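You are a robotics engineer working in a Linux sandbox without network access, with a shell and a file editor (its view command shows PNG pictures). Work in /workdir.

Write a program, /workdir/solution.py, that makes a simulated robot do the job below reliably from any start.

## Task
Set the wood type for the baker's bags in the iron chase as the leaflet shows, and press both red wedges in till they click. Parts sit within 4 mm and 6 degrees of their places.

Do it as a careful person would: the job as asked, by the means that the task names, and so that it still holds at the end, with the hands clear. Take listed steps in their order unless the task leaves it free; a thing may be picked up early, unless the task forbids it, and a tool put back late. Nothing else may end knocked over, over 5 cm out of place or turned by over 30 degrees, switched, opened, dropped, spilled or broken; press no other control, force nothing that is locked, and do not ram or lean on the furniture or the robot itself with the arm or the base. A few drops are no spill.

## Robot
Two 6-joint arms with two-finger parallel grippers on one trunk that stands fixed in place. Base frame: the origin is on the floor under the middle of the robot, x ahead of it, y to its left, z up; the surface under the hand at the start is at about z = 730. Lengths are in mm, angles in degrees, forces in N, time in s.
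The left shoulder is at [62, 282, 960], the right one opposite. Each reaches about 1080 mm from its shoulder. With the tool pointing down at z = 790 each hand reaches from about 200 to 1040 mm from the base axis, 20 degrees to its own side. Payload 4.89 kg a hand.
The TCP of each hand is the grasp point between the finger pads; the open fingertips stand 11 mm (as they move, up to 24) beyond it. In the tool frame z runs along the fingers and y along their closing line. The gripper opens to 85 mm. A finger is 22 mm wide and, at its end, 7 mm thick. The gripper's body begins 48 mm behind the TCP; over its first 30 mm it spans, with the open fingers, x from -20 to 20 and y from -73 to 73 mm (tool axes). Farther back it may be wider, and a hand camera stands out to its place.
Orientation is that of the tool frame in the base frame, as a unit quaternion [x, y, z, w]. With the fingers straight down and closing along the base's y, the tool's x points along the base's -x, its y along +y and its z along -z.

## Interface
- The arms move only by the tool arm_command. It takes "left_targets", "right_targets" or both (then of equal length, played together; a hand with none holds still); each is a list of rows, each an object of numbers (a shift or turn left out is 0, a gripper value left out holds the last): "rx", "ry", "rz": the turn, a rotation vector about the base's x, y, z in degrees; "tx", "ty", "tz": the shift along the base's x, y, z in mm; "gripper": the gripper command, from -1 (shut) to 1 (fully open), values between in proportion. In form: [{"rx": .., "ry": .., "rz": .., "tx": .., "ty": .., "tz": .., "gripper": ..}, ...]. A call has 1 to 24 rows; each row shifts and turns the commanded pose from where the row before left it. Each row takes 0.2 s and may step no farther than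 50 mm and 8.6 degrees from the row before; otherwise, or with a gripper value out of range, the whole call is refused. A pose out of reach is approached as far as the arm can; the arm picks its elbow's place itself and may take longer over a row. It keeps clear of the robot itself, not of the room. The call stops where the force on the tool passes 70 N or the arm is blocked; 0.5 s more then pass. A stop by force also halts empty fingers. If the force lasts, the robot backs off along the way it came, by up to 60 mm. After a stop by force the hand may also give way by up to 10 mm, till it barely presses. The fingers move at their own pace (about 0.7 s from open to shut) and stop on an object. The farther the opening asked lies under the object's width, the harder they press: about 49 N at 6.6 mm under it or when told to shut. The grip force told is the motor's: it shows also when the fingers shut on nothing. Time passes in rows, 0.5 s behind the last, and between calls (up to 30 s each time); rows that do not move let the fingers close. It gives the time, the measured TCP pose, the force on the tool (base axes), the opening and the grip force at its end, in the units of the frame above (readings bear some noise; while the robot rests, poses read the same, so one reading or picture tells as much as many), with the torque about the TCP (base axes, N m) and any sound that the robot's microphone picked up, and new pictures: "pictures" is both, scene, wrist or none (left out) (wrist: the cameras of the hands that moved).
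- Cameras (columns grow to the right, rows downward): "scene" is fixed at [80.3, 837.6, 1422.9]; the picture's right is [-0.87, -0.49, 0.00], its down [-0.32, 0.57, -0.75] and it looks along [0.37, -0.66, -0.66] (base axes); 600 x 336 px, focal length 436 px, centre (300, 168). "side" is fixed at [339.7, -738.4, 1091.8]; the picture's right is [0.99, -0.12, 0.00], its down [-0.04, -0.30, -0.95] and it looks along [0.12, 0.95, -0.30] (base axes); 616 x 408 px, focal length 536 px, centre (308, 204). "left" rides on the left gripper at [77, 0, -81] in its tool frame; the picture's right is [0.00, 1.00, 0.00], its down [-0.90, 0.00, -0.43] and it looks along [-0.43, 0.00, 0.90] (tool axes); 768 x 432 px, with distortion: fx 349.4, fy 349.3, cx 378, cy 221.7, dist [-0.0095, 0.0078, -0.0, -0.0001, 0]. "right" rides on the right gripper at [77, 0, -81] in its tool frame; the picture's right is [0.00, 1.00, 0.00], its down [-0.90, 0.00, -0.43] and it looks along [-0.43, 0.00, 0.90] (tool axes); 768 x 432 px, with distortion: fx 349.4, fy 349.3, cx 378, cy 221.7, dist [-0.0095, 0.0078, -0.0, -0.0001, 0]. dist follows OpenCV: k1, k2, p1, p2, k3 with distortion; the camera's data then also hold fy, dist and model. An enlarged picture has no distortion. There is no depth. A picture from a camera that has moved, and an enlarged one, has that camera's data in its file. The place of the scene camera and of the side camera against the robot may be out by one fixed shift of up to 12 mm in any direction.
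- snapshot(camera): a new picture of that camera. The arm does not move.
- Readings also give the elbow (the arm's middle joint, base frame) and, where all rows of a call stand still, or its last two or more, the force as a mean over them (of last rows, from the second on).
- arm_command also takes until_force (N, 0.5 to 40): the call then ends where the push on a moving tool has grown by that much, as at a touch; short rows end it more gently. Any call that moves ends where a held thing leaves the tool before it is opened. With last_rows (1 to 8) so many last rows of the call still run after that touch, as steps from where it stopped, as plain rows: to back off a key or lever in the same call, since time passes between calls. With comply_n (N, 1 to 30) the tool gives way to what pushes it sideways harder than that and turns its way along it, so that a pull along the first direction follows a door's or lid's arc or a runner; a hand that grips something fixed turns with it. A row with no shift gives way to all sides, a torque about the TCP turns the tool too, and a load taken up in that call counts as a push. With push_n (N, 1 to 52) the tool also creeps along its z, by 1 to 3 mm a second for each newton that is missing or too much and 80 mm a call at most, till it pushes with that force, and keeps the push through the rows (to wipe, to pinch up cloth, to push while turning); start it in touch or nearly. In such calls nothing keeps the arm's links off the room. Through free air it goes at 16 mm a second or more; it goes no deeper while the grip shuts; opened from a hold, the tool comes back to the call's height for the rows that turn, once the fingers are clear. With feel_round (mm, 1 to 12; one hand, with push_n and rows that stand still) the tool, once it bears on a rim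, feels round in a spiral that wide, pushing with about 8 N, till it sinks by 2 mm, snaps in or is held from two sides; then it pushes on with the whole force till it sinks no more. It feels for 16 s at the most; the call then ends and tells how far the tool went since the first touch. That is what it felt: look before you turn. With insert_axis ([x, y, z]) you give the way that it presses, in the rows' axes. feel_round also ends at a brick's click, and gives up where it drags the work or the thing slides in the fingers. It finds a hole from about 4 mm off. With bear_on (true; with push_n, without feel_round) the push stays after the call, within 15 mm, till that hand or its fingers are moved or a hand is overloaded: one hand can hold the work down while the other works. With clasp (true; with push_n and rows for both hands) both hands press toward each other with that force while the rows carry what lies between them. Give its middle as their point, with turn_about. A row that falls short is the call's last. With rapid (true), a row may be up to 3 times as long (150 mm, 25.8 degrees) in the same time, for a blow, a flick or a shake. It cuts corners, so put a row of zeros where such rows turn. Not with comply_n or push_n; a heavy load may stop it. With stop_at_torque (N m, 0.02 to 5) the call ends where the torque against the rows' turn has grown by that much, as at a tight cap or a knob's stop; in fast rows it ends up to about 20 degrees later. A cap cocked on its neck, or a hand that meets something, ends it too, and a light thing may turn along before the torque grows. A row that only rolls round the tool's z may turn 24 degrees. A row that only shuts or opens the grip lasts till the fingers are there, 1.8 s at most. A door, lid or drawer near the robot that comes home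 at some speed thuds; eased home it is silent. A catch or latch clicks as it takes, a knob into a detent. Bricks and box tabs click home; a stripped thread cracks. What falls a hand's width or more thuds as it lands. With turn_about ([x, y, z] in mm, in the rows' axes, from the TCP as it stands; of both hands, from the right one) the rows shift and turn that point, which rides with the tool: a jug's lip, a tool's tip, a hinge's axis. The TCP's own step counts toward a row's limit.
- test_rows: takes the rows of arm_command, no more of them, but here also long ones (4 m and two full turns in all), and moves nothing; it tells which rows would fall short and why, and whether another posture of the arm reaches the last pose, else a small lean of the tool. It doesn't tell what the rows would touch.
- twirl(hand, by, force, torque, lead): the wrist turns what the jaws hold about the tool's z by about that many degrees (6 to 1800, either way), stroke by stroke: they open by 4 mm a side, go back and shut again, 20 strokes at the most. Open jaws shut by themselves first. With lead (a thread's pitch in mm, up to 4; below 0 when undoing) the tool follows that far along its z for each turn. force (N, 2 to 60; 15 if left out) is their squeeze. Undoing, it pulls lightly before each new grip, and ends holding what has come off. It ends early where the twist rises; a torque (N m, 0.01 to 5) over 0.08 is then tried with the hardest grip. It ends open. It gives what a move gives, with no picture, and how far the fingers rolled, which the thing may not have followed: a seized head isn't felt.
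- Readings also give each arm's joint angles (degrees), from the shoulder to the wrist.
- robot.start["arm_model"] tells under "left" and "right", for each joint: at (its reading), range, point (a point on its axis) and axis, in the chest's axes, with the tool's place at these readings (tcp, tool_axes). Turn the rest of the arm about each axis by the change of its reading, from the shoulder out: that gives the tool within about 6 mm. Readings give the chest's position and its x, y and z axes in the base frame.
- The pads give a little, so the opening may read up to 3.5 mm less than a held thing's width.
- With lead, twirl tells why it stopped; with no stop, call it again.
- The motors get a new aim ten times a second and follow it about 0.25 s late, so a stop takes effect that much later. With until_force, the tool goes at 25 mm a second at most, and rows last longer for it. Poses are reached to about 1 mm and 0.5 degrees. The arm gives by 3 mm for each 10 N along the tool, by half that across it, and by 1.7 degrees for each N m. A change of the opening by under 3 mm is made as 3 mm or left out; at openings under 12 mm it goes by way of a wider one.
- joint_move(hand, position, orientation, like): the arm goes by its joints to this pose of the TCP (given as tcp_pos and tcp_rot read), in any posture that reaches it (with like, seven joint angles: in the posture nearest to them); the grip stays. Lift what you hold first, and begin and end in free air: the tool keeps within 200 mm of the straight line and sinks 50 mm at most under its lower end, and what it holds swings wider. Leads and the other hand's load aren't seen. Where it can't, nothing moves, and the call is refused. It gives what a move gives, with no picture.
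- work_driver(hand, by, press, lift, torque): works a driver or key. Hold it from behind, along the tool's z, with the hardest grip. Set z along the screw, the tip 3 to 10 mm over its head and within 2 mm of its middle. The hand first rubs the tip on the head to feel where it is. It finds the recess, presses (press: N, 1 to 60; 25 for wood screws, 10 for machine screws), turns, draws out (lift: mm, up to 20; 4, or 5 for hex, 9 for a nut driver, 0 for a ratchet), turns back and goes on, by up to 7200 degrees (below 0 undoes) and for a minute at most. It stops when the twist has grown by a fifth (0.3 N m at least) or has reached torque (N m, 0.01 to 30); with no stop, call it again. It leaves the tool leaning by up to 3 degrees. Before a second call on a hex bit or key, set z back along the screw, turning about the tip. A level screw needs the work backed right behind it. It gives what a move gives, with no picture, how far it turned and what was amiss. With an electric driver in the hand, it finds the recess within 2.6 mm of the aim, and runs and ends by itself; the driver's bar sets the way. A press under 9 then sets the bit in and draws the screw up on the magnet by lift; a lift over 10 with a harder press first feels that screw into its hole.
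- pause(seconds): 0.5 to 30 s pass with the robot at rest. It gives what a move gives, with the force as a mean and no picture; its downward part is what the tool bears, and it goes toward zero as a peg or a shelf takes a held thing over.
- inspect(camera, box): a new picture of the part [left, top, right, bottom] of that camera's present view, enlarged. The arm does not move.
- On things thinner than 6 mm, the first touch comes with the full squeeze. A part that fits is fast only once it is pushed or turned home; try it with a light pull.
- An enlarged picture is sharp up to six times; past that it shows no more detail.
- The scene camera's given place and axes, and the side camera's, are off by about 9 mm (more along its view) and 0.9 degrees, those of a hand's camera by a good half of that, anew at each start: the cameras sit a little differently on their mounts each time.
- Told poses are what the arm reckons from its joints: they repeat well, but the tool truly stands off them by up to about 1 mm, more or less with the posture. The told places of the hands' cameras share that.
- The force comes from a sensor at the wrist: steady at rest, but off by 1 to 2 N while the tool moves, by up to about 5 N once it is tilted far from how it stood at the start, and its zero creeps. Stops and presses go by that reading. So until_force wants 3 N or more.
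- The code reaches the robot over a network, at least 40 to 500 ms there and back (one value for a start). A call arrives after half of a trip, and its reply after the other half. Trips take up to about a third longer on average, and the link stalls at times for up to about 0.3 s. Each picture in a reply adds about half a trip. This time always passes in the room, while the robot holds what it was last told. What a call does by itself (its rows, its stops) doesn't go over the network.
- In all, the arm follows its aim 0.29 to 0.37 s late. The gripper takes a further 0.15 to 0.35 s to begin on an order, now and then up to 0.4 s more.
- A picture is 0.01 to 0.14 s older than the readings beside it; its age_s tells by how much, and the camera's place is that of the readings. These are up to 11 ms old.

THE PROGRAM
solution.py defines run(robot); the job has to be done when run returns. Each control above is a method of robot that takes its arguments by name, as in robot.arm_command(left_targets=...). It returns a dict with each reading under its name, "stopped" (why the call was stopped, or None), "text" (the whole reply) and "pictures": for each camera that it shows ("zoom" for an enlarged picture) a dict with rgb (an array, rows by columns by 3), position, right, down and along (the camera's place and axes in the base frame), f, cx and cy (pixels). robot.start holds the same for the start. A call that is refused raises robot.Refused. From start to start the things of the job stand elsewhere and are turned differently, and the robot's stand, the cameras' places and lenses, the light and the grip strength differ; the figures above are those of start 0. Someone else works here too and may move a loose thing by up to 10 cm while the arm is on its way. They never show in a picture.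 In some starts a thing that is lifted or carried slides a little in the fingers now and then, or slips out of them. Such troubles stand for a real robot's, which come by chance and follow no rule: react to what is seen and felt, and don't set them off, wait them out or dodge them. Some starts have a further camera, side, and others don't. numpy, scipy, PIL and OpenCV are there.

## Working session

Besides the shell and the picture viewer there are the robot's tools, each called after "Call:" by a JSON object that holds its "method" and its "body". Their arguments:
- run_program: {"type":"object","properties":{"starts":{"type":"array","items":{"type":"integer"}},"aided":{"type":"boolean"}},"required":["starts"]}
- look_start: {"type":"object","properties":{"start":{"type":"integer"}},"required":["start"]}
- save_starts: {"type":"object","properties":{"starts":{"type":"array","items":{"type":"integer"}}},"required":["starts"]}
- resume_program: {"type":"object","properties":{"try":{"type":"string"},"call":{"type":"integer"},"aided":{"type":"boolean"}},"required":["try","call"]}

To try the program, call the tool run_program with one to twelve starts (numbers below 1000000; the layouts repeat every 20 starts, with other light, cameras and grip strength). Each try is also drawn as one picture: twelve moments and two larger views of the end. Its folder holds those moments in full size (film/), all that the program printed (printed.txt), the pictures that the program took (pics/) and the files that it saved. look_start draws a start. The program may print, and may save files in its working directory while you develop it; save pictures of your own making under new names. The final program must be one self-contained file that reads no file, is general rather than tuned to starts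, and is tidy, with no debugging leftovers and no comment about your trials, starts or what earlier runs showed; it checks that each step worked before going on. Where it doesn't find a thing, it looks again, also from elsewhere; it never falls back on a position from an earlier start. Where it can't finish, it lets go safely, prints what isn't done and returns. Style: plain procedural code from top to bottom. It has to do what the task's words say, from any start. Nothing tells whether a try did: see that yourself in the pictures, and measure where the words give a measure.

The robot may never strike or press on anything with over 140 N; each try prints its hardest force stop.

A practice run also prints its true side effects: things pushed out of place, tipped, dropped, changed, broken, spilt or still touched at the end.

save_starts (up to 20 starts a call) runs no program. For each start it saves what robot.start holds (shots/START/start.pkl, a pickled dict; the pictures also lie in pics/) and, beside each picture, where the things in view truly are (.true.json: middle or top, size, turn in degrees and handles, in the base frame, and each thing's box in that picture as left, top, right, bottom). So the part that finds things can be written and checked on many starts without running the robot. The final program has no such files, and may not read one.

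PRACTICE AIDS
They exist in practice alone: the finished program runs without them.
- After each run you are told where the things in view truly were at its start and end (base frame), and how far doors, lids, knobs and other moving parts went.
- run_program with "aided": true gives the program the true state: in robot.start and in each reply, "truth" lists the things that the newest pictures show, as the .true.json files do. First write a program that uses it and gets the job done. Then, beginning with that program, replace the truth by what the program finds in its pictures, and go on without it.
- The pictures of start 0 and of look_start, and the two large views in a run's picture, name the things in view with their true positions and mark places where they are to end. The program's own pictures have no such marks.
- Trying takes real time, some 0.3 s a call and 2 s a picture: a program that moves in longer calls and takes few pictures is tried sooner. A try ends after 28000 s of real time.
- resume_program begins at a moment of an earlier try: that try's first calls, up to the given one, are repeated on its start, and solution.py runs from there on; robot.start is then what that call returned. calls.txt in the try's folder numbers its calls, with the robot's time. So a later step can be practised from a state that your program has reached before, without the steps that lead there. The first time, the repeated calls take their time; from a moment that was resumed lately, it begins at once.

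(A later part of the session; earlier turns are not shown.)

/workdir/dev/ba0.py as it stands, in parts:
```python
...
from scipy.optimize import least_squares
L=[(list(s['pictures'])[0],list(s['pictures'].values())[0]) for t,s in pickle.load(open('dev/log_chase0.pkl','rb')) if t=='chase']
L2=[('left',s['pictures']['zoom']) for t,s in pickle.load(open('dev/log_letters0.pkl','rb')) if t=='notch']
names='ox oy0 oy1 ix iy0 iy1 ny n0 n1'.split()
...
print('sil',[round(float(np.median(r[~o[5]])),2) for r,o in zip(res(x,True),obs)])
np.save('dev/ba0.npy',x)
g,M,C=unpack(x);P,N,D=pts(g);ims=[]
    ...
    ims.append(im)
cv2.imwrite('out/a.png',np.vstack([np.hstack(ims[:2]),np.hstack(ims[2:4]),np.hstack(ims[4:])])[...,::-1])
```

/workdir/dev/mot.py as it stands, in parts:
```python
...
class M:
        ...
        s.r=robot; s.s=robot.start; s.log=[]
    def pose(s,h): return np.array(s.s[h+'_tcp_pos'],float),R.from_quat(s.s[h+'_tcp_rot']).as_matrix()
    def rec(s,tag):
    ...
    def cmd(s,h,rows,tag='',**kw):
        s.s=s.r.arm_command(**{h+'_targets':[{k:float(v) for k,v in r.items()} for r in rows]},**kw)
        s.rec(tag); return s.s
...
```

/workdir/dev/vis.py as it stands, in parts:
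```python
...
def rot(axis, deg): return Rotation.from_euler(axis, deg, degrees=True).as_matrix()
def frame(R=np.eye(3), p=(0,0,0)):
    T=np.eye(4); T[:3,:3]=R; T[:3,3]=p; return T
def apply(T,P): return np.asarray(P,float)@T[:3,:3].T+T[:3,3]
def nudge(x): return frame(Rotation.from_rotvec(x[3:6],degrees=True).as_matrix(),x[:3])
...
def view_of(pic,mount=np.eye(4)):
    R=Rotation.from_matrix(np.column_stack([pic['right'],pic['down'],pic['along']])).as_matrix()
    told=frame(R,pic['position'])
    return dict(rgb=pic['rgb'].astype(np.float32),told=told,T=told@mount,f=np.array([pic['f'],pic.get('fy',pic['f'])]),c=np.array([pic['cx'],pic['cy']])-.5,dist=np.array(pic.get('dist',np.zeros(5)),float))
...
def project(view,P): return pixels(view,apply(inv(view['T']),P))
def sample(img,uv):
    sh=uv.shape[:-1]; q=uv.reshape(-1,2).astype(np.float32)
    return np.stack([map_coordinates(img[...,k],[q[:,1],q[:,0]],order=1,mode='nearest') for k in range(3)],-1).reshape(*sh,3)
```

```bash
cd /workdir; cat > dev/glyph.py <<'E'
import sys; sys.path.insert(0,'dev')
from vis import *
import pickle
x=np.load('dev/ba0.npy');M={'left':nudge(x[9:15]),'right':nudge(x[15:21])}
L=pickle.load(open('dev/log_letters0.pkl','rb'))
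T={'F':(616,384,-174),'B':(671,525,8),'R':(461,415,122),'D':(550,597,-127),'E':(439,-213,-74),'S':(663,-121,-90),'H':(610,-263,135),'A':(582,-120,48),'N':(568,-55,-88),'P':(490,-55,-94)}
k=20
def rect(v,F,z):
    U,V=np.meshgrid((np.arange(40*k)+.5)/k-20,(np.arange(52*k)+.5)/k-26)
    return sample(v['rgb'],project(v,apply(F,np.stack([U,V,0*U+z],-1))))
for tag,s in L:
    if not tag.endswith('top'):continue
    v=view_of(s['pictures']['zoom'],M[s['hand']])
    X,Y,a=T[tag[0]];F=frame(rot('z',a),[X,Y,730])
    for it in range(3):
        im=rect(v,F,20)
        f=im[...,0]-im[...,1]
        fw=np.percentile(f,90);ft=np.median(f[:2*k,10*k:30*k])
        m=(f>(fw+ft)/2).astype('u1')
        m=cv2.morphologyEx(m,cv2.MORPH_OPEN,np.ones((5,5)))
        n,lab,st,_=cv2.connectedComponentsWithStats(m); m=(lab==1+st[1:,4].argmax())
        (cx,cy),(w,h),an=cv2.minAreaRect(np.argwhere(m)[:,::-1].astype('f4'))
        if w>h: w,h,an=h,w,an-90
        an=(an+90)%180-90
        F=F@frame(rot('z',an),[(cx+.5)/k-20,(cy+.5)/k-26,0])
    # subpixel sides
    def edge(pr):
        d=np.linalg.norm(gaussian_filter1d(pr,2,axis=0,order=1),axis=1);return d
    im=rect(v,F,20)
    px=edge(im[10*k:42*k].mean(0));py=edge(im[:,12*k:28*k].mean(1))
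    def pk(d,c):
        i=int(c);j=i-12+d[i-12:i+12].argmax();return (j+.5+.5*(d[j-1]-d[j+1])/(d[j-1]-2*d[j]+d[j+1]))/k
    x0,x1=pk(px,20*k-w/2),pk(px,20*k+w/2);y0,y1=pk(py,26*k-h/2),pk(py,26*k+h/2)
    sc=42/(y1-y0)
    print(tag[0],'size %.2f %.2f -> w %.2f'%(x1-x0,y1-y0,(x1-x0)*sc),F[:2,3].round(1))
    F=F@frame(p=[(x0+x1)/2-20,(y0+y1)/2-26,0])
    im=rect(v,F,23)
    f=im[...,0]-im[...,2];Y=im.mean(-1)
    g=((f<np.percentile(f[8*k:44*k,9*k:31*k],25)+22)&(Y>.62*np.percentile(Y[8*k:44*k,9*k:31*k],25))).astype('u1')
    g[:int(6.5*k)]=0;g[-int(6.5*k):]=0;e=int((20-(x1-x0)/2+1)*k);g[:,:e]=0;g[:,-e:]=0
    g=cv2.morphologyEx(g,cv2.MORPH_OPEN,np.ones((9,9)))
    cs,_=cv2.findContours(g,cv2.RETR_CCOMP,cv2.CHAIN_APPROX_NONE)
    for c in cs:
        if cv2.contourArea(c)<10*k*k:continue
        p=cv2.approxPolyDP(c,.5*k,True)[:,0]
        print('   ',' '.join('(%.1f,%.1f)'%tuple(q) for q in ((p+.5)/k-[20,26])*sc))
E
python3 dev/glyph.py
```

```text
F size 24.87 41.84 -> w 24.97 [615.6 384.5]
    (10.2,-18.0) (5.1,-18.0) (5.0,-2.6) (-7.3,-2.4) (-7.1,2.5) (5.1,2.7) (5.0,12.8) (-10.3,12.9) (-10.2,18.0) (10.3,18.0)
B size 26.42 41.83 -> w 26.52 [670.3 525.9]
    (-5.1,-18.0) (-11.0,-12.0) (-11.0,-3.0) (-7.3,0.9) (-10.2,4.0) (-10.2,12.0) (-4.0,18.1) (10.9,18.1) (11.0,-17.9)
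    (-5.0,6.1) (-2.0,3.2) (5.7,3.1) (5.8,12.9) (-2.2,12.9) (-4.9,10.0)
    (-5.8,-9.9) (-2.7,-12.9) (5.7,-12.9) (5.9,-2.2) (-2.9,-2.1) (-5.8,-5.1)
R size 38.20 41.82 -> w 38.36 [463.7 411. ]
    (16.8,-18.1) (11.8,-18.0) (11.6,-3.6) (6.2,-3.8) (-2.6,-18.1) (-4.9,-18.1) (-6.7,-16.9) (-6.5,-14.5) (0.0,-3.8) (-6.6,2.4) (-6.6,12.0) (-0.6,18.1) (16.9,18.0)
    (-1.4,4.5) (1.6,1.6) (11.7,1.6) (11.7,12.8) (1.5,12.8) (-1.4,9.9)
D size 13.23 25.88 -> w 21.48 [550.2 597.4]
    (-9.1,18.5) (-9.1,29.4) (9.1,29.5) (9.1,21.1) (-5.7,21.1)
    (-9.1,-29.0) (-9.1,-18.1) (-5.7,-20.7) (9.1,-20.7) (9.1,-29.0)
E size 25.42 41.92 -> w 25.46 [ 438.9 -212.6]
    (-10.4,-18.0) (-10.4,-13.0) (5.1,-12.9) (5.2,-2.6) (-7.1,-2.5) (-7.2,2.5) (5.3,2.7) (5.4,12.7) (-10.4,13.0) (-10.4,18.0) (10.4,18.1) (10.4,-18.0)
S size 27.39 41.89 -> w 27.47 [ 662.5 -121. ]
    (-5.4,-18.1) (-11.5,-12.1) (-11.5,-3.5) (-5.5,2.6) (3.4,2.7) (6.3,5.6) (6.4,9.9) (3.3,13.0) (-11.3,13.0) (-11.5,17.9) (5.5,18.1) (11.5,12.1) (11.5,3.4) (5.5,-2.5) (-3.4,-2.6) (-6.3,-5.6) (-6.3,-10.0) (-3.3,-12.8) (11.5,-13.0) (11.5,-17.8)
H size 30.36 41.86 -> w 30.47 [ 609.9 -262.9]
    (-13.0,-18.0) (-13.0,18.0) (-8.0,18.0) (-7.7,2.6) (7.9,2.8) (8.0,18.0) (12.9,18.1) (13.0,-18.0) (7.9,-17.9) (7.7,-2.6) (-7.9,-2.9) (-7.9,-17.9)
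A size 28.35 41.82 -> w 28.47 [ 581.4 -120.4]
    (-11.8,-18.1) (-12.0,12.1) (-6.1,18.1) (6.0,18.1) (12.0,12.1) (12.0,-18.0) (7.0,-18.0) (6.7,-5.7) (-6.8,-5.7) (-7.0,-18.0)
    (-6.8,-0.4) (6.8,-0.4) (6.8,10.0) (3.8,12.9) (-4.0,12.7) (-6.8,9.9)
N size 29.87 41.90 -> w 29.94 [567.7 -54.9]
    (-12.7,-18.0) (-12.7,18.0) (-7.7,18.1) (-7.4,-7.3) (7.6,17.9) (12.7,18.1) (12.7,-18.0) (7.7,-18.0) (7.5,7.3) (-7.7,-18.0)
P size 25.88 41.79 -> w 26.01 [489.9 -55.7]
    (10.7,-18.0) (5.7,-18.0) (5.5,-4.6) (-4.7,-4.5) (-10.8,1.5) (-10.8,12.1) (-4.7,18.2) (10.7,18.0)
    (-2.6,0.7) (5.6,0.7) (5.5,12.8) (-2.5,12.9) (-5.6,10.0) (-5.7,3.7)
```

```bash
cd /workdir; cat > solution.py <<'E'
import sys; sys.path.insert(0,'/workdir/dev')
from mot import *
def run(robot):
    m=M(robot);rng=np.random.default_rng(0);out=[]
    for h,P in [('left',[554,118,850]),('right',[700,0,850])]:
        p0,_=m.pose(h);c=p0.copy()
        def mv(d,tag,n=1,still=0):
            nonlocal c
            d=np.array(d,float)
            m.cmd(h,[dict(tx=d[0]/n,ty=d[1]/n,tz=d[2]/n)]*n+[dict(tx=0)]*still);c=c+d
            out.append((h,tag,d,m.pose(h)[0]-c,m.s[h+'_joint angles']))
        mv(P-c,'go',12,2)
        for i in range(10): mv([.2,0,0],'x.2')
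        for i in range(10): mv([-.2,0,0],'x-.2')
        for i in range(10): mv([0,.2,0],'y.2')
        for i in range(10): mv([0,-.2,0],'y-.2')
        for i in range(8): mv([0,0,-3],'z-3',1,1)
        for i in range(4): mv([0,0,24],'up',1,1); mv([0,0,-24],'down',6,1)
        for i in range(10):
            d=rng.normal(size=3)*3; mv(d,'rand',1,1)
        mv(p0-c+[-100,100 if h=='left' else -100,0],'back',12)
    pickle.dump(out,open('steps.pkl','wb'))
E
```

```text
(no output)
```

Call:
{"method": "run_program", "body": {"starts": [0]}}

```text
start 0: the program ran to its end; ended at 151 s after 136 calls; force stops 0; side effects: none; picture: runs/007_start0/film.png
truly, at the start (base frame, mm): iron chase middle [554.0, 118.0, 742.0], turned -80.0 degrees; letter f block middle [616.0, 384.0, 742.0], turned -174.0 degrees; letter r block middle [710.0, 300.0, 742.0], turned -124.0 degrees; letter e block middle [439.0, -213.0, 742.0], turned -74.0 degrees; letter s block middle [663.0, -121.0, 742.0], turned -90.0 degrees; letter h block middle [610.0, -263.0, 742.0], turned 135.0 degrees; spacer strip middle [504.0, 312.0, 737.0], turned 150.0 degrees; letter b block middle [671.0, 525.0, 742.0], turned 8.0 degrees; letter r block middle [461.0, 415.0, 742.0], turned 122.0 degrees; letter e block middle [698.0, 144.0, 742.0], turned -174.0 degrees; letter a block middle [582.0, -120.0, 742.0], turned 48.0 degrees; letter d block middle [550.0, 597.0, 742.0], turned -127.0 degrees; spacer strip middle [323.0, -142.0, 737.0], turned 91.0 degrees; locking wedge middle [595.0, 455.0, 737.0], turned 33.0 degrees; locking wedge middle [687.0, 86.0, 737.0], turned 140.0 degrees; letter n block middle [568.0, -55.0, 742.0], turned -88.0 degrees
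truly, at the end (base frame, mm): iron chase middle [554.0, 118.0, 742.0], turned -80.0 degrees; letter f block middle [616.0, 384.0, 742.0], turned -174.0 degrees; letter r block middle [710.0, 300.0, 742.0], turned -124.0 degrees; letter e block middle [439.0, -213.0, 742.0], turned -74.0 degrees; letter s block middle [663.0, -121.0, 742.0], turned -90.0 degrees; letter h block middle [610.0, -263.0, 742.0], turned 135.0 degrees; spacer strip middle [504.0, 312.0, 737.0], turned 150.0 degrees; letter b block middle [671.0, 525.0, 742.0], turned 8.0 degrees; letter r block middle [461.0, 415.0, 742.0], turned 122.0 degrees; letter e block middle [698.0, 144.0, 742.0], turned -174.0 degrees; letter a block middle [582.0, -120.0, 742.0], turned 48.0 degrees; letter d block middle [550.0, 597.0, 742.0], turned -127.0 degrees; spacer strip middle [323.0, -142.0, 737.0], turned 91.0 degrees; locking wedge middle [595.0, 455.0, 737.0], turned 33.0 degrees; locking wedge middle [687.0, 86.0, 737.0], turned 140.0 degrees; letter n block middle [568.0, -55.0, 742.0], turned -88.0 degrees
```

```bash
cd /workdir; python3 -c "
import pickle,numpy as np,itertools
o=pickle.load(open('runs/007_start0/steps.pkl','rb'))
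for (h,t),g in itertools.groupby(o,key=lambda r:(r[0],r[1].replace('up','ud').replace('down','ud'))):
    g=list(g);print(h,t,' '.join('(%.1f,%.1f,%.1f)'%tuple(r[3]) for r in g))
"
```

```text
left go (-0.7,-0.4,0.1)
left x.2 (-0.9,-0.3,0.2) (-1.1,-0.3,0.2) (-0.3,-0.5,-0.2) (-0.5,-0.6,0.0) (-0.7,-0.6,0.0) (-0.9,-0.6,0.0) (-0.1,0.0,-0.3) (-0.3,-0.1,-0.3) (-0.5,-0.1,-0.3) (-0.8,-0.1,-0.3)
left x-.2 (-0.6,-0.1,-0.3) (-0.4,-0.1,-0.3) (-0.2,-0.1,-0.3) (0.1,-0.1,-0.3) (-0.5,-0.8,0.0) (-0.3,-0.8,0.0) (-0.1,-0.8,0.0) (0.1,-0.8,0.0) (0.3,-0.8,0.0) (0.5,-0.8,0.0)
left y.2 (-0.1,0.0,-0.1) (-0.1,-0.2,-0.2) (-0.1,-0.4,-0.2) (-0.1,-0.6,-0.2) (-0.1,-0.8,-0.2) (-0.1,-1.0,-0.2) (-0.6,-0.4,0.0) (-0.6,-0.6,-0.1) (-0.6,-0.8,-0.1) (-0.6,-1.0,-0.1)
left y-.2 (-0.6,-0.8,-0.1) (-0.6,-0.6,-0.1) (-0.6,-0.4,-0.1) (-0.6,-0.2,-0.1) (0.0,-0.9,-0.1) (0.1,-0.7,-0.1) (0.1,-0.5,-0.1) (0.1,-0.3,-0.1) (0.0,-0.1,-0.1) (0.0,0.1,-0.1)
left z-3 (-0.3,0.3,-0.2) (-0.1,0.2,-0.1) (-0.1,0.2,0.0) (-0.3,0.1,-0.2) (-0.3,0.3,-0.2) (-0.2,0.2,-0.2) (-0.2,0.1,-0.1) (-0.5,0.0,-0.2)
left ud (-0.6,-0.4,-0.3) (-0.2,-0.5,0.2) (-0.2,-0.7,0.0) (0.1,-0.8,0.3) (-0.5,-0.5,-0.2) (-0.2,-0.8,-0.4) (-0.3,-0.6,0.1) (-0.6,0.0,-0.4)
left rand (-0.2,-0.7,-0.1) (0.1,0.4,-0.3) (-0.6,-0.6,0.0) (-0.1,-0.6,-0.4) (-0.3,-0.2,0.0) (-0.8,-0.3,0.1) (-0.2,-0.3,-0.5) (-0.6,-0.7,-0.1) (-0.2,-0.3,0.1) (-0.3,-0.5,0.5)
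left back (-0.5,-0.2,0.6)
right go (0.7,0.5,-0.1)
right x.2 (0.5,0.4,0.0) (0.3,0.4,0.0) (0.1,0.4,0.0) (-0.1,0.4,0.0) (0.3,1.0,-0.3) (0.1,1.0,-0.2) (-0.1,1.0,-0.2) (0.2,0.0,-0.1) (-0.0,0.0,0.0) (-0.2,0.0,0.0)
right x-.2 (-0.0,0.0,0.0) (0.2,0.0,0.0) (0.4,0.0,0.0) (0.6,0.0,0.0) (0.4,0.8,-0.2) (0.6,0.7,-0.2) (-0.0,0.5,-0.2) (0.2,0.4,-0.2) (0.4,0.4,-0.2) (0.6,0.4,-0.2)
right y.2 (0.6,0.2,-0.2) (0.6,0.0,-0.2) (0.0,0.7,0.0) (0.1,0.5,-0.1) (0.0,0.3,0.0) (0.1,0.1,0.0) (0.0,-0.1,-0.1) (0.1,0.8,0.0) (0.1,0.4,0.1) (0.1,0.2,0.1)
right y-.2 (0.1,0.4,0.1) (0.1,0.6,0.1) (0.1,0.8,0.1) (0.8,0.3,0.0) (0.8,0.5,0.1) (0.8,0.7,0.1) (0.0,0.3,0.0) (-0.1,0.5,0.0) (-0.1,0.7,-0.1) (0.5,0.2,-0.3)
right z-3 (0.4,-0.0,-0.2) (0.6,0.1,-0.1) (0.5,0.1,-0.3) (0.5,0.2,0.0) (0.4,-0.1,-0.2) (0.4,0.1,-0.2) (0.5,0.1,-0.3) (0.2,-0.2,-0.3)
right ud (0.3,-0.2,-0.2) (0.1,-0.1,0.1) (0.4,-0.1,-0.4) (0.2,0.1,0.0) (0.5,-0.2,0.4) (0.4,-0.2,-0.4) (0.4,-0.1,0.0) (0.2,0.1,0.1)
right rand (1.1,0.7,-0.1) (0.2,0.5,-0.5) (0.4,-0.4,0.5) (0.2,0.1,-0.2) (-0.4,0.0,0.2) (0.5,0.4,-0.4) (-0.1,0.4,-0.4) (0.0,0.6,-0.1) (0.6,0.0,-0.6) (0.4,0.1,-0.5)
right back (-0.1,0.6,-0.1)
```

```bash
cd /workdir; df -h . | tail -1; mkdir -p dev/src; cat > dev/src/10_model.py <<'E'
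"""Sets FRESH BREAD in the iron chase as the leaflet shows, and locks it with the two wedges.

Lengths are in mm and angles in degrees; poses are 4 x 4 matrices.  The chase's frame has x along
the lines of type, y away from the notches and z = 0 on its floor.  A part's frame has its origin
under the middle of the part and the chase's axes when it is set.
"""
import itertools

import cv2
import numpy as np
from numpy.linalg import inv, norm
from scipy.ndimage import gaussian_filter1d
from scipy.optimize import least_squares
from scipy.spatial import ConvexHull
from scipy.spatial.transform import Rotation

# ---------------------------------------------------------------- the things

WIDTHS = dict(F=25, R=28, E=25.5, S=27.5, H=30.5, B=26.5, A=28.5, D=28, N=30, P=26)
BLOCK_DEPTH, BLOCK_BODY, BLOCK_HEIGHT = 42, 20, 23
LINE_LENGTH, STRIP_SIDE = 136.5, 15
WEDGE_LENGTH, WEDGE_THICK, WEDGE_HEIGHT = 30, 14, 22
PLATE, WALL = 12, 13
OUTER_X, OUTER_Y = 82.1, 75.7
INNER_X, HEAD_Y, FOOT_Y = 69.6, 63.0, -54.3
NOTCH_X, NOTCH_HALF, NOTCH_Y = 35, 15.7, -66.2

# Usual colours of the top and of the side of each material.
COLOURS = dict(table=[(125, 150, 112), (125, 150, 112)], wood=[(205, 165, 105), (125, 100, 55)],
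               ink=[(72, 70, 68), (48, 40, 28)], strip=[(150, 90, 68), (85, 52, 34)],
               wedge=[(170, 55, 48), (88, 30, 24)], iron=[(75, 76, 78), (34, 34, 34)],
               plate=[(190, 190, 188), (150, 155, 148)], finger=[(40, 42, 40), (40, 42, 40)])
MATERIALS = list(COLOURS)


def pose(position=(0, 0, 0), axes='z', angles=0):
    T = np.eye(4)
    T[:3, :3] = Rotation.from_euler(axes, angles, degrees=True).as_matrix()
    T[:3, 3] = position
    return T


def offset(x):
    """The pose for a shift x[:3] and a rotation vector x[3:]."""
    T = pose(x[:3])
    T[:3, :3] = Rotation.from_rotvec(x[3:], degrees=True).as_matrix()
    return T


def difference(T):
    return np.r_[T[:3, 3], Rotation.from_matrix(T[:3, :3]).as_rotvec(degrees=True)]


def apply(T, points):
    return np.asarray(points, float) @ T[:3, :3].T + T[:3, 3]


def heading(direction):
    return np.degrees(np.arctan2(direction[1], direction[0]))


def wrap(angle, period=360):
    return (angle + period / 2) % period - period / 2


def unit(vectors):
    return vectors / np.maximum(norm(vectors, axis=-1, keepdims=True), 1e-9)


def box(xs, ys, zs):
    return np.array(list(itertools.product(xs, ys, zs)), float)


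def make_model(solids, spacing=2.0, only_at_z=None):
    """A model from convex solids (material, corners): their planes, and points along their edges."""
    planes, points, tangents = [], [], []
    for _, corners in solids:
        hull = ConvexHull(corners)
        faces = np.unique(hull.equations.round(5) + 0.0, axis=0)
        planes.append(faces)
        on = abs(corners @ faces[:, :3].T + faces[:, 3]) < 5e-3
        for i, j in itertools.combinations(hull.vertices, 2):
            a, b = corners[i], corners[j]
            length = norm(b - a)
            if (on[i] & on[j]).sum() < 2 or length < 3.5 or not (only_at_z is None or a[2] == b[2] == only_at_z):
                continue
            count = max(1, int(length / spacing))
            points += [a + (b - a) * (k + 1) / (count + 1) for k in range(count)]
            tangents += [(b - a) / length] * count
    most = max(map(len, planes))
    corners = np.vstack([corners for _, corners in solids])
    low, high = corners.min(0), corners.max(0)
    return dict(planes=np.array([np.vstack([p] + [p[:1]] * (most - len(p))) for p in planes]),
                materials=np.array([MATERIALS.index(material) for material, _ in solids]),
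                points=np.array(points), tangents=np.array(tangents),
                middle=(low + high) / 2, size=high - low, corners=box(*zip(low, high)))


def glyph(letter):
    """The mirrored letter as convex outlines, one for each stroke."""
    a, h, c, pen = WIDTHS[letter] / 2 - 4.85, 15.4, 4.5, 2.6
    stem, post = [(a, h), (a, -h)], [(-a, h), (-a, -h)]

    def bowl(top, bottom, x):
        return [(a, top), (x + c, top), (x, top - c), (x, bottom + c), (x + c, bottom), (a, bottom)]

    lines = dict(
        F=[stem, [(a, h), (-a, h)], [(a, 0), (-4.6, 0)]],
        E=[stem, [(a, h), (-a, h)], [(a, 0), (-4.6, 0)], [(a, -h), (-a, -h)]],
        R=[stem, bowl(h, -1, -a), [(-0.3, -1), (-a, -h)]],
        P=[stem, bowl(h, -2, -a)],
        B=[stem, bowl(h, 0.5, -7.6), bowl(0.5, -h, -a)],
        D=[stem, bowl(h, -h, -a)],
        H=[stem, post, [(a, 0), (-a, 0)]],
        N=[stem, post, [(a, h), (-a, -h)]],
        A=[[(a, -h), (a, h - c), (a - c, h), (c - a, h), (-a, h - c), (-a, -h)], [(a, -3.05), (-a, -3.05)]],
        S=[[(-a, h), (a - c, h), (a, h - c), (a, c), (a - c, 0), (c - a, 0), (-a, -c), (-a, c - h), (c - a, -h),
            (a, -h)]])[letter]
    square = pen * np.array([(1, 1), (1, -1), (-1, 1), (-1, -1)])
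    octagon = np.vstack([square * (1, np.sqrt(2) - 1), square * (np.sqrt(2) - 1, 1)])
    strokes = []
    for line in lines:
        for i, (p, q) in enumerate(zip(line, line[1:])):
            straight = p[0] == q[0] or p[1] == q[1]
            first = square if straight and i == 0 else octagon
            last = square if straight and i == len(line) - 2 else octagon
            outline = np.vstack([first + p, last + q])
            strokes.append(outline[ConvexHull(outline).vertices])
    return strokes


def block_model(letter):
    x, y = WIDTHS[letter] / 2, BLOCK_DEPTH / 2
    relief = [np.array([(*p, z) for p in stroke for z in (BLOCK_BODY, BLOCK_HEIGHT)]) for stroke in glyph(letter)]
    return make_model([('wood', box((-x, x), (-y, y), (0, BLOCK_BODY)))] + [('ink', r) for r in relief])


def chase_model():
    z = (0, WALL)
    walls = [box((-OUTER_X, OUTER_X), (HEAD_Y, OUTER_Y), z), box((-OUTER_X, OUTER_X), (-OUTER_Y, NOTCH_Y), z),
             box((NOTCH_HALF - NOTCH_X, NOTCH_X - NOTCH_HALF), (-OUTER_Y, FOOT_Y), z)]
    for side in (-1, 1):
        walls += [box((side * INNER_X, side * OUTER_X), (-OUTER_Y, OUTER_Y), z),
                  box((side * (NOTCH_X + NOTCH_HALF), side * OUTER_X), (-OUTER_Y, FOOT_Y), z)]
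    plate = box((-89.3, 89.3), (-83, 83), (-PLATE, 0))
    return make_model([('plate', plate)] + [('iron', wall) for wall in walls], 3.0, WALL)


def wedge_model():
    x, y = WEDGE_LENGTH / 2, WEDGE_THICK / 2
    return make_model([('wedge', np.vstack([box((-x, x), (-y, y), (8, WEDGE_HEIGHT - 0.8)),
                                            box((-x, x), (0.8 - y, y - 0.8), [WEDGE_HEIGHT]),
                                            box((-x, x), (-4.5, 4.5), [0])]))], 1.0)


def fingertip(opening):
    """How far the fingertips stand beyond the TCP."""
    return float(np.interp(opening, [0, 15, 22, 30, 42, 50, 60, 85], [23.8, 24.1, 24, 23.5, 22.1, 21, 18.8, 10.8]))


def fingers_model(opening):
    """Generous outlines of both fingers in the tool's frame, for what they hide."""
    tip, y = fingertip(opening), opening / 2
    solids = []
    for side in (-1, 1):
        solids.append(np.vstack([box((-12, 12), (side * (y - 0.5), side * (y + 9)), [tip + 1]),
                                 box((-16, 16), (side * (y - 0.5), side * (y + 24)), [tip - 40])]))
        solids.append(box((-21, 21), (side * y / 2, side * (y + 45)), (tip - 90, tip - 36)))
    return make_model([('finger', corners) for corners in solids], 50)


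MODELS = {letter: block_model(letter) for letter in WIDTHS}
MODELS['strip'] = make_model([('strip', box((-LINE_LENGTH / 2, LINE_LENGTH / 2), (-STRIP_SIDE / 2, STRIP_SIDE / 2),
                                            (0, STRIP_SIDE)))], 1.5)
MODELS['wedge'] = wedge_model()
MODELS['chase'] = chase_model()

E
cat > dev/src/20_see.py <<'E'

# ---------------------------------------------------------------- pictures

def shades(rgb):
    """Log brightness, redness and yellowness, which tell the materials apart in any light."""
    r, g, b = np.moveaxis(np.log(np.asarray(rgb, np.float32) + 12), -1, 0)
    return np.stack([(r + g + b) / 9, r - g, g - b], -1)


SHADES = shades([COLOURS[material] for material in MATERIALS])


def white_balance(picture):
    """Channel gains that give the table its usual colour."""
    rgb = picture['rgb'][::4, ::4].reshape(-1, 3).astype(np.float32)
    green = rgb[:, 1] - (rgb[:, 0] + rgb[:, 2]) / 2
    gains = np.divide(COLOURS['table'][0], np.median(rgb[green >= np.percentile(green, 60)], axis=0) + 1)
    return gains / gains[1]


def make_view(picture, mount, gains, tool, opening):
    """A picture with its camera's corrected pose and the fingers that stand in it."""
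    told = pose(picture['position'])
    told[:3, :3] = Rotation.from_matrix(np.column_stack([picture[k] for k in ('right', 'down', 'along')])).as_matrix()
    rgb = (picture['rgb'] * gains).astype(np.float32)
    return dict(rgb=rgb, shades=shades(cv2.GaussianBlur(rgb, (0, 0), 0.7)), told=told, pose=told @ mount,
                focal=np.array([picture['f'], picture.get('fy', picture['f'])]),
                centre=np.array([picture['cx'], picture['cy']]) - 0.5,
                dist=np.array(picture.get('dist', np.zeros(5)), float),
                tool=tool, fingers=(fingers_model(opening), tool))


def to_pixels(view, points):
    """Pixels of points given in the camera's frame."""
    x, y = np.moveaxis(points[..., :2] / np.maximum(points[..., 2:], 1e-3), -1, 0)
    k1, k2, p1, p2, k3 = view['dist']
    r = np.minimum(x * x + y * y, 4)
    gain = 1 + r * (k1 + r * (k2 + r * k3))
    bent = np.stack([x * gain + 2 * p1 * x * y + p2 * (r + 2 * x * x),
                     y * gain + 2 * p2 * x * y + p1 * (r + 2 * y * y)], -1)
    return bent * view['focal'] + view['centre']


def project(view, points):
    return to_pixels(view, apply(inv(view['pose']), points))


def inside(view, uv, margin=3):
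    height, width = view['rgb'].shape[:2]
    return ((uv >= margin) & (uv <= (width - 1 - margin, height - 1 - margin))).all(-1)


def sample(image, uv):
    return cv2.remap(image, uv.astype(np.float32), None, cv2.INTER_LINEAR, borderMode=cv2.BORDER_REPLICATE)


def cast(bodies, eye, rays):
    """For each ray: how far it gets, which body it meets (-1 for none) and the shades expected there."""
    depth, body = np.full(len(rays), np.inf), np.full(len(rays), -1)
    expected = np.tile(SHADES[0, 0], (len(rays), 1))
    for index, (model, T) in enumerate(bodies):
        towards = apply(T, model['middle']) - eye
        near = np.flatnonzero(towards @ towards - (rays @ towards) ** 2 <= model['size'] @ model['size'] / 4)
        normals = model['planes'][..., :3]
        slope = np.tensordot(rays[near] @ T[:3, :3], normals, (1, 2)) + 1e-12
        t = -(normals @ apply(inv(T), eye) + model['planes'][..., 3]) / slope
        entering = np.where(slope < 0, t, -np.inf)
        first = entering.max(2)
        first[(first > np.where(slope > 0, t, np.inf).min(2)) | (first < 0)] = np.inf
        solid, hits = first.argmin(1), np.flatnonzero(first.min(1) < depth[near])
        solid, met = solid[hits], near[hits]
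        sideways = normals[solid, entering[hits, solid].argmax(1)] @ T[2, :3] < 0.75
        depth[met], body[met] = first[hits, solid], index
        expected[met] = SHADES[model['materials'][solid], sideways.astype(int)]
    return depth, body, expected


def visible_edges(view, model, T, others=()):
    """The model's edge points that should show, their normals in the picture and the contrast across them."""
    eye = view['pose'][:3, 3]
    points = apply(T, model['points'])
    keep = inside(view, project(view, points), 5)
    points, tangents = points[keep], model['tangents'][keep] @ T[:3, :3].T
    distance = norm(points - eye, axis=1)
    across = unit(np.cross(tangents, points - eye))
    rays = unit(np.concatenate([points + across * step - eye for step in (-1.0, -0.1, 0.1, 1.0)]))
    depth, body, expected = cast([(model, T), view['fingers'], *others], eye, rays)
    depth, body, expected = depth.reshape(4, -1), body.reshape(4, -1), expected.reshape(4, -1, 3)
    contrast = expected[2] - expected[1]
    good = (((body[1:3] == 0) & (abs(depth[1:3] - distance) < 0.8)).any(0) & (depth[1:3] > distance - 0.8).all(0)
            & (body != 1).all(0) & (norm(contrast, axis=1) > 0.12)
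            & (norm(expected[3] - expected[0] - contrast, axis=1) < 0.45 * norm(contrast, axis=1)))
    points, tangents, across = points[good], tangents[good], across[good]
    uv = project(view, points)
    normals = unit(project(view, points + 0.1 * tangents) - uv)[:, ::-1] * (1, -1)
    reach = ((project(view, points + 0.1 * across) - uv) * normals).sum(1) * 10
    return dict(points=model['points'][keep][good], normals=normals * np.sign(reach)[:, None],
                contrast=contrast[good], scale=float(np.median(abs(reach))) if good.any() else 1.0)


def edge_scores(view, edges, poses, width):
    """For each pose, how much of the expected contrast the picture has within `width` of the edges."""
    if len(edges['points']) < 8:
        return np.zeros(len(poses))
    stride = 1 + len(edges['points']) // 200
    points, normals, contrast = (edges[key][::stride] for key in ('points', 'normals', 'contrast'))
    relative = inv(view['pose']) @ np.asarray(poses)
    uv = to_pixels(view, points @ relative[:, :3, :3].transpose(0, 2, 1) + relative[:, None, :3, 3])
    step = normals * max(1.5, width * edges['scale'])
    change = sample(view['shades'], uv + step) - sample(view['shades'], uv - step)
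    return np.clip((change * contrast).sum(2) / (contrast ** 2).sum(1), -0.3, 0.8).mean(1) / 0.8


def match_edges(view, edges, T, reach):
    """Where each edge point is seen, within `reach` of where the pose puts it, and whether it is."""
    uv = project(view, apply(T, edges['points']))
    half = int(2 * max(1.5, reach * edges['scale'])) + 8
    steps = np.arange(-half, half + 1) / 2
    colours = sample(view['rgb'], uv[:, None] + edges['normals'][:, None] * steps[:, None])
    strength = norm(gaussian_filter1d(colours, 1.8, axis=1, order=1), axis=2)
    smooth = shades(gaussian_filter1d(colours, 1.5, axis=1))
    contrast = edges['contrast'][:, None]
    share = ((smooth[:, 12:] - smooth[:, :-12]) * contrast).sum(2) / (contrast ** 2).sum(2)
    before, here, after, steps = strength[:, 5:-7], strength[:, 6:-6], strength[:, 7:-5], steps[6:-6]
    merit = np.clip(share, 0, 1) * np.sqrt(here) * ((here >= before) & (here > after) & (share > 0.22))
    rows, best = np.arange(len(uv)), (merit / (1 + (steps / steps[-1]) ** 2)).argmax(1)
    before, here, after = before[rows, best], here[rows, best], after[rows, best]
    shift = steps[best] + (after - before) / np.maximum(4 * (2 * here - before - after), 1e-6)
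    found = merit[rows, best] > 0
    return uv + edges['normals'] * np.where(found, shift, 0)[:, None], found


def edge_errors(view, camera, T, edges, seen):
    uv = to_pixels(view, apply(inv(camera) @ T, edges['points']))
    return ((uv - seen) * edges['normals']).sum(1) / edges['scale']


def fit(views, model, move, spreads, others=(), reaches=(3, 1.5, 0.8)):
    """Fits the pose move(x) to the edges in the pictures; x is expected within `spreads` of zero.

    Gives the pose and the share of the edge points that are seen where it puts them.
    """
    x, spreads, quality = np.zeros(len(spreads)), np.array(spreads, float), 0
    for reach in reaches:
        matches, total = [], 0
        for view in views:
            edges = visible_edges(view, model, move(x), others)
            if len(edges['points']) >= 8:
                seen, found = match_edges(view, edges, move(x), reach)
                total += len(found)
                matches.append((view, dict(edges, points=edges['points'][found], normals=edges['normals'][found]),
                                seen[found]))
        if sum(len(seen) for _, _, seen in matches) < 12:
            return move(x), 0.0

        def errors(y):
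            return np.concatenate([edge_errors(view, view['pose'], move(y), *rest) for view, *rest in matches])

        slopes = np.column_stack([errors(x + 0.01 * e) - errors(x) for e in np.eye(len(x))]) / 0.01
        for soft in (reach / 2, reach / 3, reach / 4, reach / 4):
            left = errors(x)
            weighted = slopes.T / (1 + (left / soft) ** 2)
            x = x - np.linalg.solve(weighted @ slopes + np.diag(spreads ** -2), weighted @ left + x / spreads ** 2)
        slack = np.concatenate([np.full(len(seen), max(0.55, 0.9 / edges['scale'])) for _, edges, seen in matches])
        quality = (abs(errors(x)) < slack).sum() / total
    return move(x), quality


def about_middle(model, T, axes):
    """move(x) for shifts along, and turns about, the given axes through the model's middle."""
    pivot = axes.copy()
    pivot[:3, 3] = apply(T, model['middle'])
    rest = inv(pivot) @ T
    return lambda x: pivot @ offset(x) @ rest


def search(views, model, T, axes, grid, others=(), width=1.5):
    """The best pose of a grid of shifts and turns round T (six lists of values), and its score."""
    pivot = axes.copy()
    pivot[:3, 3] = apply(T, model['middle'])
    x = np.array(list(itertools.product(*grid)), float)
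    steps = np.tile(np.eye(4), (len(x), 1, 1))
    steps[:, :3, :3], steps[:, :3, 3] = Rotation.from_rotvec(x[:, 3:], degrees=True).as_matrix(), x[:, :3]
    poses = pivot @ steps @ inv(pivot) @ T
    scores = np.mean([edge_scores(view, visible_edges(view, model, T, others), poses, width) for view in views], axis=0)
    return poses[scores.argmax()], scores.max()


def span(half, step):
    return np.arange(-half, half + step / 2, step)


def fit_lying(views, kind, T, others=(), shift=0, turn=0):
    """Fits a thing that lies level, first searching `shift` and `turn` round the pose given."""
    model = MODELS[kind]
    if shift:
        grid = [span(shift, 2), span(shift, 2), [0], [0], [0], span(turn, min(6, 200 / model['size'].max()))]
        T, _ = search(views, model, T, np.eye(4), grid, others)
    return fit(views, model, about_middle(model, T, np.eye(4)), [10, 10, 0.12, 0.03, 0.03, 10], others)

E
cat > dev/lib.py <<'E'
import glob,os,sys,pickle,json
_here=os.path.dirname(os.path.abspath(__file__))
for _f in sorted(glob.glob(_here+'/src/*.py')):
    exec(compile(open(_f).read(),_f,'exec'))
np.set_printoptions(precision=2,suppress=True,linewidth=200)
def tool_of(s,h):
    T=pose(s[h+'_tcp_pos']);T[:3,:3]=Rotation.from_quat(s[h+'_tcp_rot']).as_matrix();return T
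def draw(view,items,others=(),im=None):
    if im is None: im=np.clip(view['rgb'],0,255).astype('u1').copy()
    for kind,T in items:
        e=visible_edges(view,MODELS[kind],T,others)
        if len(e['points'])==0: continue
        seen,found=match_edges(view,e,T,.8)
        err=abs(edge_errors(view,view['pose'],T,e,seen))
        for q,f,r in zip(project(view,apply(T,e['points'])),found,err):
            cv2.circle(im,tuple((q*16).astype(int)),16,(0,255,255) if f and r<max(.55,.9/e['scale']) else (255,0,255),-1,cv2.LINE_AA,4)
    return im
def sheet(ims,cols,name='out/a.png',sc=1):
    H=max(i.shape[0] for i in ims);W=max(i.shape[1] for i in ims);rows=(len(ims)+cols-1)//cols
    M=np.zeros((rows*H,cols*W,3),np.uint8)
    for k,i in enumerate(ims):
        r,c=divmod(k,cols);M[r*H:r*H+i.shape[0],c*W:c*W+i.shape[1]]=i
    if sc!=1:M=cv2.resize(M,None,fx=sc,fy=sc,interpolation=cv2.INTER_AREA if sc<1 else cv2.INTER_CUBIC)
    cv2.imwrite(name,M[...,::-1])
def truth(i):
    T={}
    for c in ['scene','side','left','right']:
        for t in json.load(open(f'/workdir/shots/{i}/pics/000_{c}.true.json'))['things']: T[(t['name'],tuple(t['centre']))]=t
    out=[]
    for t in T.values():
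        n=t['name'];k=n.split()[1].upper() if n.startswith('letter') else n.split()[-1]
        out.append((k,np.array(t['centre']),t['yaw']))
    return out
E
cat > dev/t1.py <<'E'
import sys; sys.path.insert(0,'dev')
from lib import *
import time
x=np.load('dev/ba0.npy');M={'left':offset(x[9:15]),'right':offset(x[15:21])}
s0=pickle.load(open('shots/0/start.pkl','rb'));G={h:white_balance(s0['pictures'][h]) for h in M};print(G)
T={'F':(616,384,-174),'B':(671,525,8),'R':(461,415,122),'D':(550,597,-127),'E':(439,-213,-74),'S':(663,-121,-90),'H':(610,-263,135),'A':(582,-120,48),'N':(568,-55,-88),'P':(490,-55,-94),'s':(323,-142,91)}
ims=[]
for tag,s in pickle.load(open('dev/log_letters0.pkl','rb')):
    if tag=='notch':continue
    h=s['hand'];v=make_view(s['pictures']['zoom'],M[h],G[h],tool_of(s,h),85)
    X,Y,a=T[tag[0]];k=tag[0] if tag[0]!='s' else 'strip'
    t=time.time()
    P,q=fit_lying([v],k,pose((X+3,Y-4,729.2),'z',a+5),shift=6,turn=12 if k!='strip' else 6)
    print(tag,difference(P),round(q,2),round(time.time()-t,2))
    if tag in('Fobl','Robl','Bobl','Sobl','Dtop','Nobl','strip','Aobl'):ims.append(draw(v,[(k,P)]))
sheet(ims,3,sc=.75)
for i in range(20):
    s=pickle.load(open(f'shots/{i}/start.pkl','rb'))
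    if i<4:print([difference(inv(tool_of(s,h))@make_view(s['pictures'][h],np.eye(4),1,np.eye(4),85)['told']) for h in M])
E
python3 dev/t1.py
```

```text
/dev/vda        252G  1.7G   80G   2% /
{'left': array([0.96, 1.  , 0.96]), 'right': array([0.91, 1.  , 1.01])}
Ftop [ 615.6   384.48  729.2     0.      0.   -174.15] 0.94 0.03
Fobl [ 616.5   384.62  729.2     0.      0.   -174.16] 1.0 0.04
Btop [670.3  525.86 729.21  -0.    -0.     7.87] 1.0 0.05
Bobl [671.2  525.74 729.21   0.    -0.     7.79] 1.0 0.06
Rtop [460.9  415.5  729.2   -0.    -0.   121.92] 0.99 0.04
Robl [461.03 414.98 729.2   -0.     0.   121.71] 0.99 0.05
Dtop [ 550.21  597.33  729.21    0.      0.   -127.45] 0.99 0.04
Dobl [ 550.48  597.9   729.21    0.      0.   -127.44] 1.0 0.05
Etop [ 438.85 -212.64  729.21    0.      0.    -74.19] 0.91 0.04
Eobl [ 438.67 -212.82  729.21   -0.     -0.    -74.18] 1.0 0.04
Stop [ 662.51 -121.04  729.21    0.      0.    -90.64] 1.0 0.04
Sobl [ 662.33 -121.14  729.2    -0.     -0.    -90.66] 1.0 0.04
Sside [ 662.34 -121.02  729.2     0.     -0.    -90.72] 1.0 0.05
Sside [ 662.55 -120.92  729.2    -0.     -0.    -90.4 ] 0.94 0.05
Sside [ 662.95 -120.87  729.2    -0.     -0.    -90.35] 0.93 0.04
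Htop [ 609.91 -262.96  729.21    0.     -0.    134.53] 0.99 0.04
Hobl [ 609.76 -262.96  729.2    -0.      0.    134.53] 1.0 0.05
Hside [ 609.7  -262.84  729.2    -0.     -0.    134.5 ] 1.0 0.05
Hside [ 609.69 -263.18  729.2    -0.     -0.    134.68] 1.0 0.04
Hside [ 609.81 -263.21  729.2     0.      0.    134.54] 0.99 0.04
Atop [ 581.37 -120.38  729.2    -0.     -0.     47.28] 0.97 0.05
Aobl [ 581.46 -120.36  729.2     0.     -0.     47.35] 1.0 0.05
Ntop [567.7  -54.88 729.21   0.     0.   -88.13] 0.96 0.04
Nobl [567.75 -55.14 729.2   -0.    -0.   -88.13] 0.99 0.07
Ptop [489.85 -55.71 729.2    0.     0.   -94.1 ] 0.99 0.05
Pobl [489.4  -55.06 729.21   0.     0.   -94.1 ] 1.0 0.05
strip [ 321.78 -141.75  729.18   -0.     -0.     90.82] 0.7 0.04
strip [ 322.79 -141.87  729.2     0.      0.     90.91] 0.83 0.03
[array([ 77.5 ,   0.9 , -81.2 , -20.03, -20.  ,  88.36]), array([ 76.56,  -0.38, -81.15, -20.01, -20.05,  88.38])]
[array([ 77.2 ,  -0.9 , -81.  , -19.97, -20.04,  88.42]), array([ 76.9 ,   0.6 , -81.3 , -19.95, -20.07,  88.39])]
[array([ 76.6 ,   0.9 , -81.1 , -20.01, -20.02,  88.31]), array([ 76.94,  -0.41, -81.25, -20.1 , -20.  ,  88.42])]
[array([ 76.1 ,  -1.  , -81.2 , -20.05, -20.02,  88.32]), array([ 77.7 ,   0.7 , -81.2 , -20.04, -20.04,  88.36])]
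```

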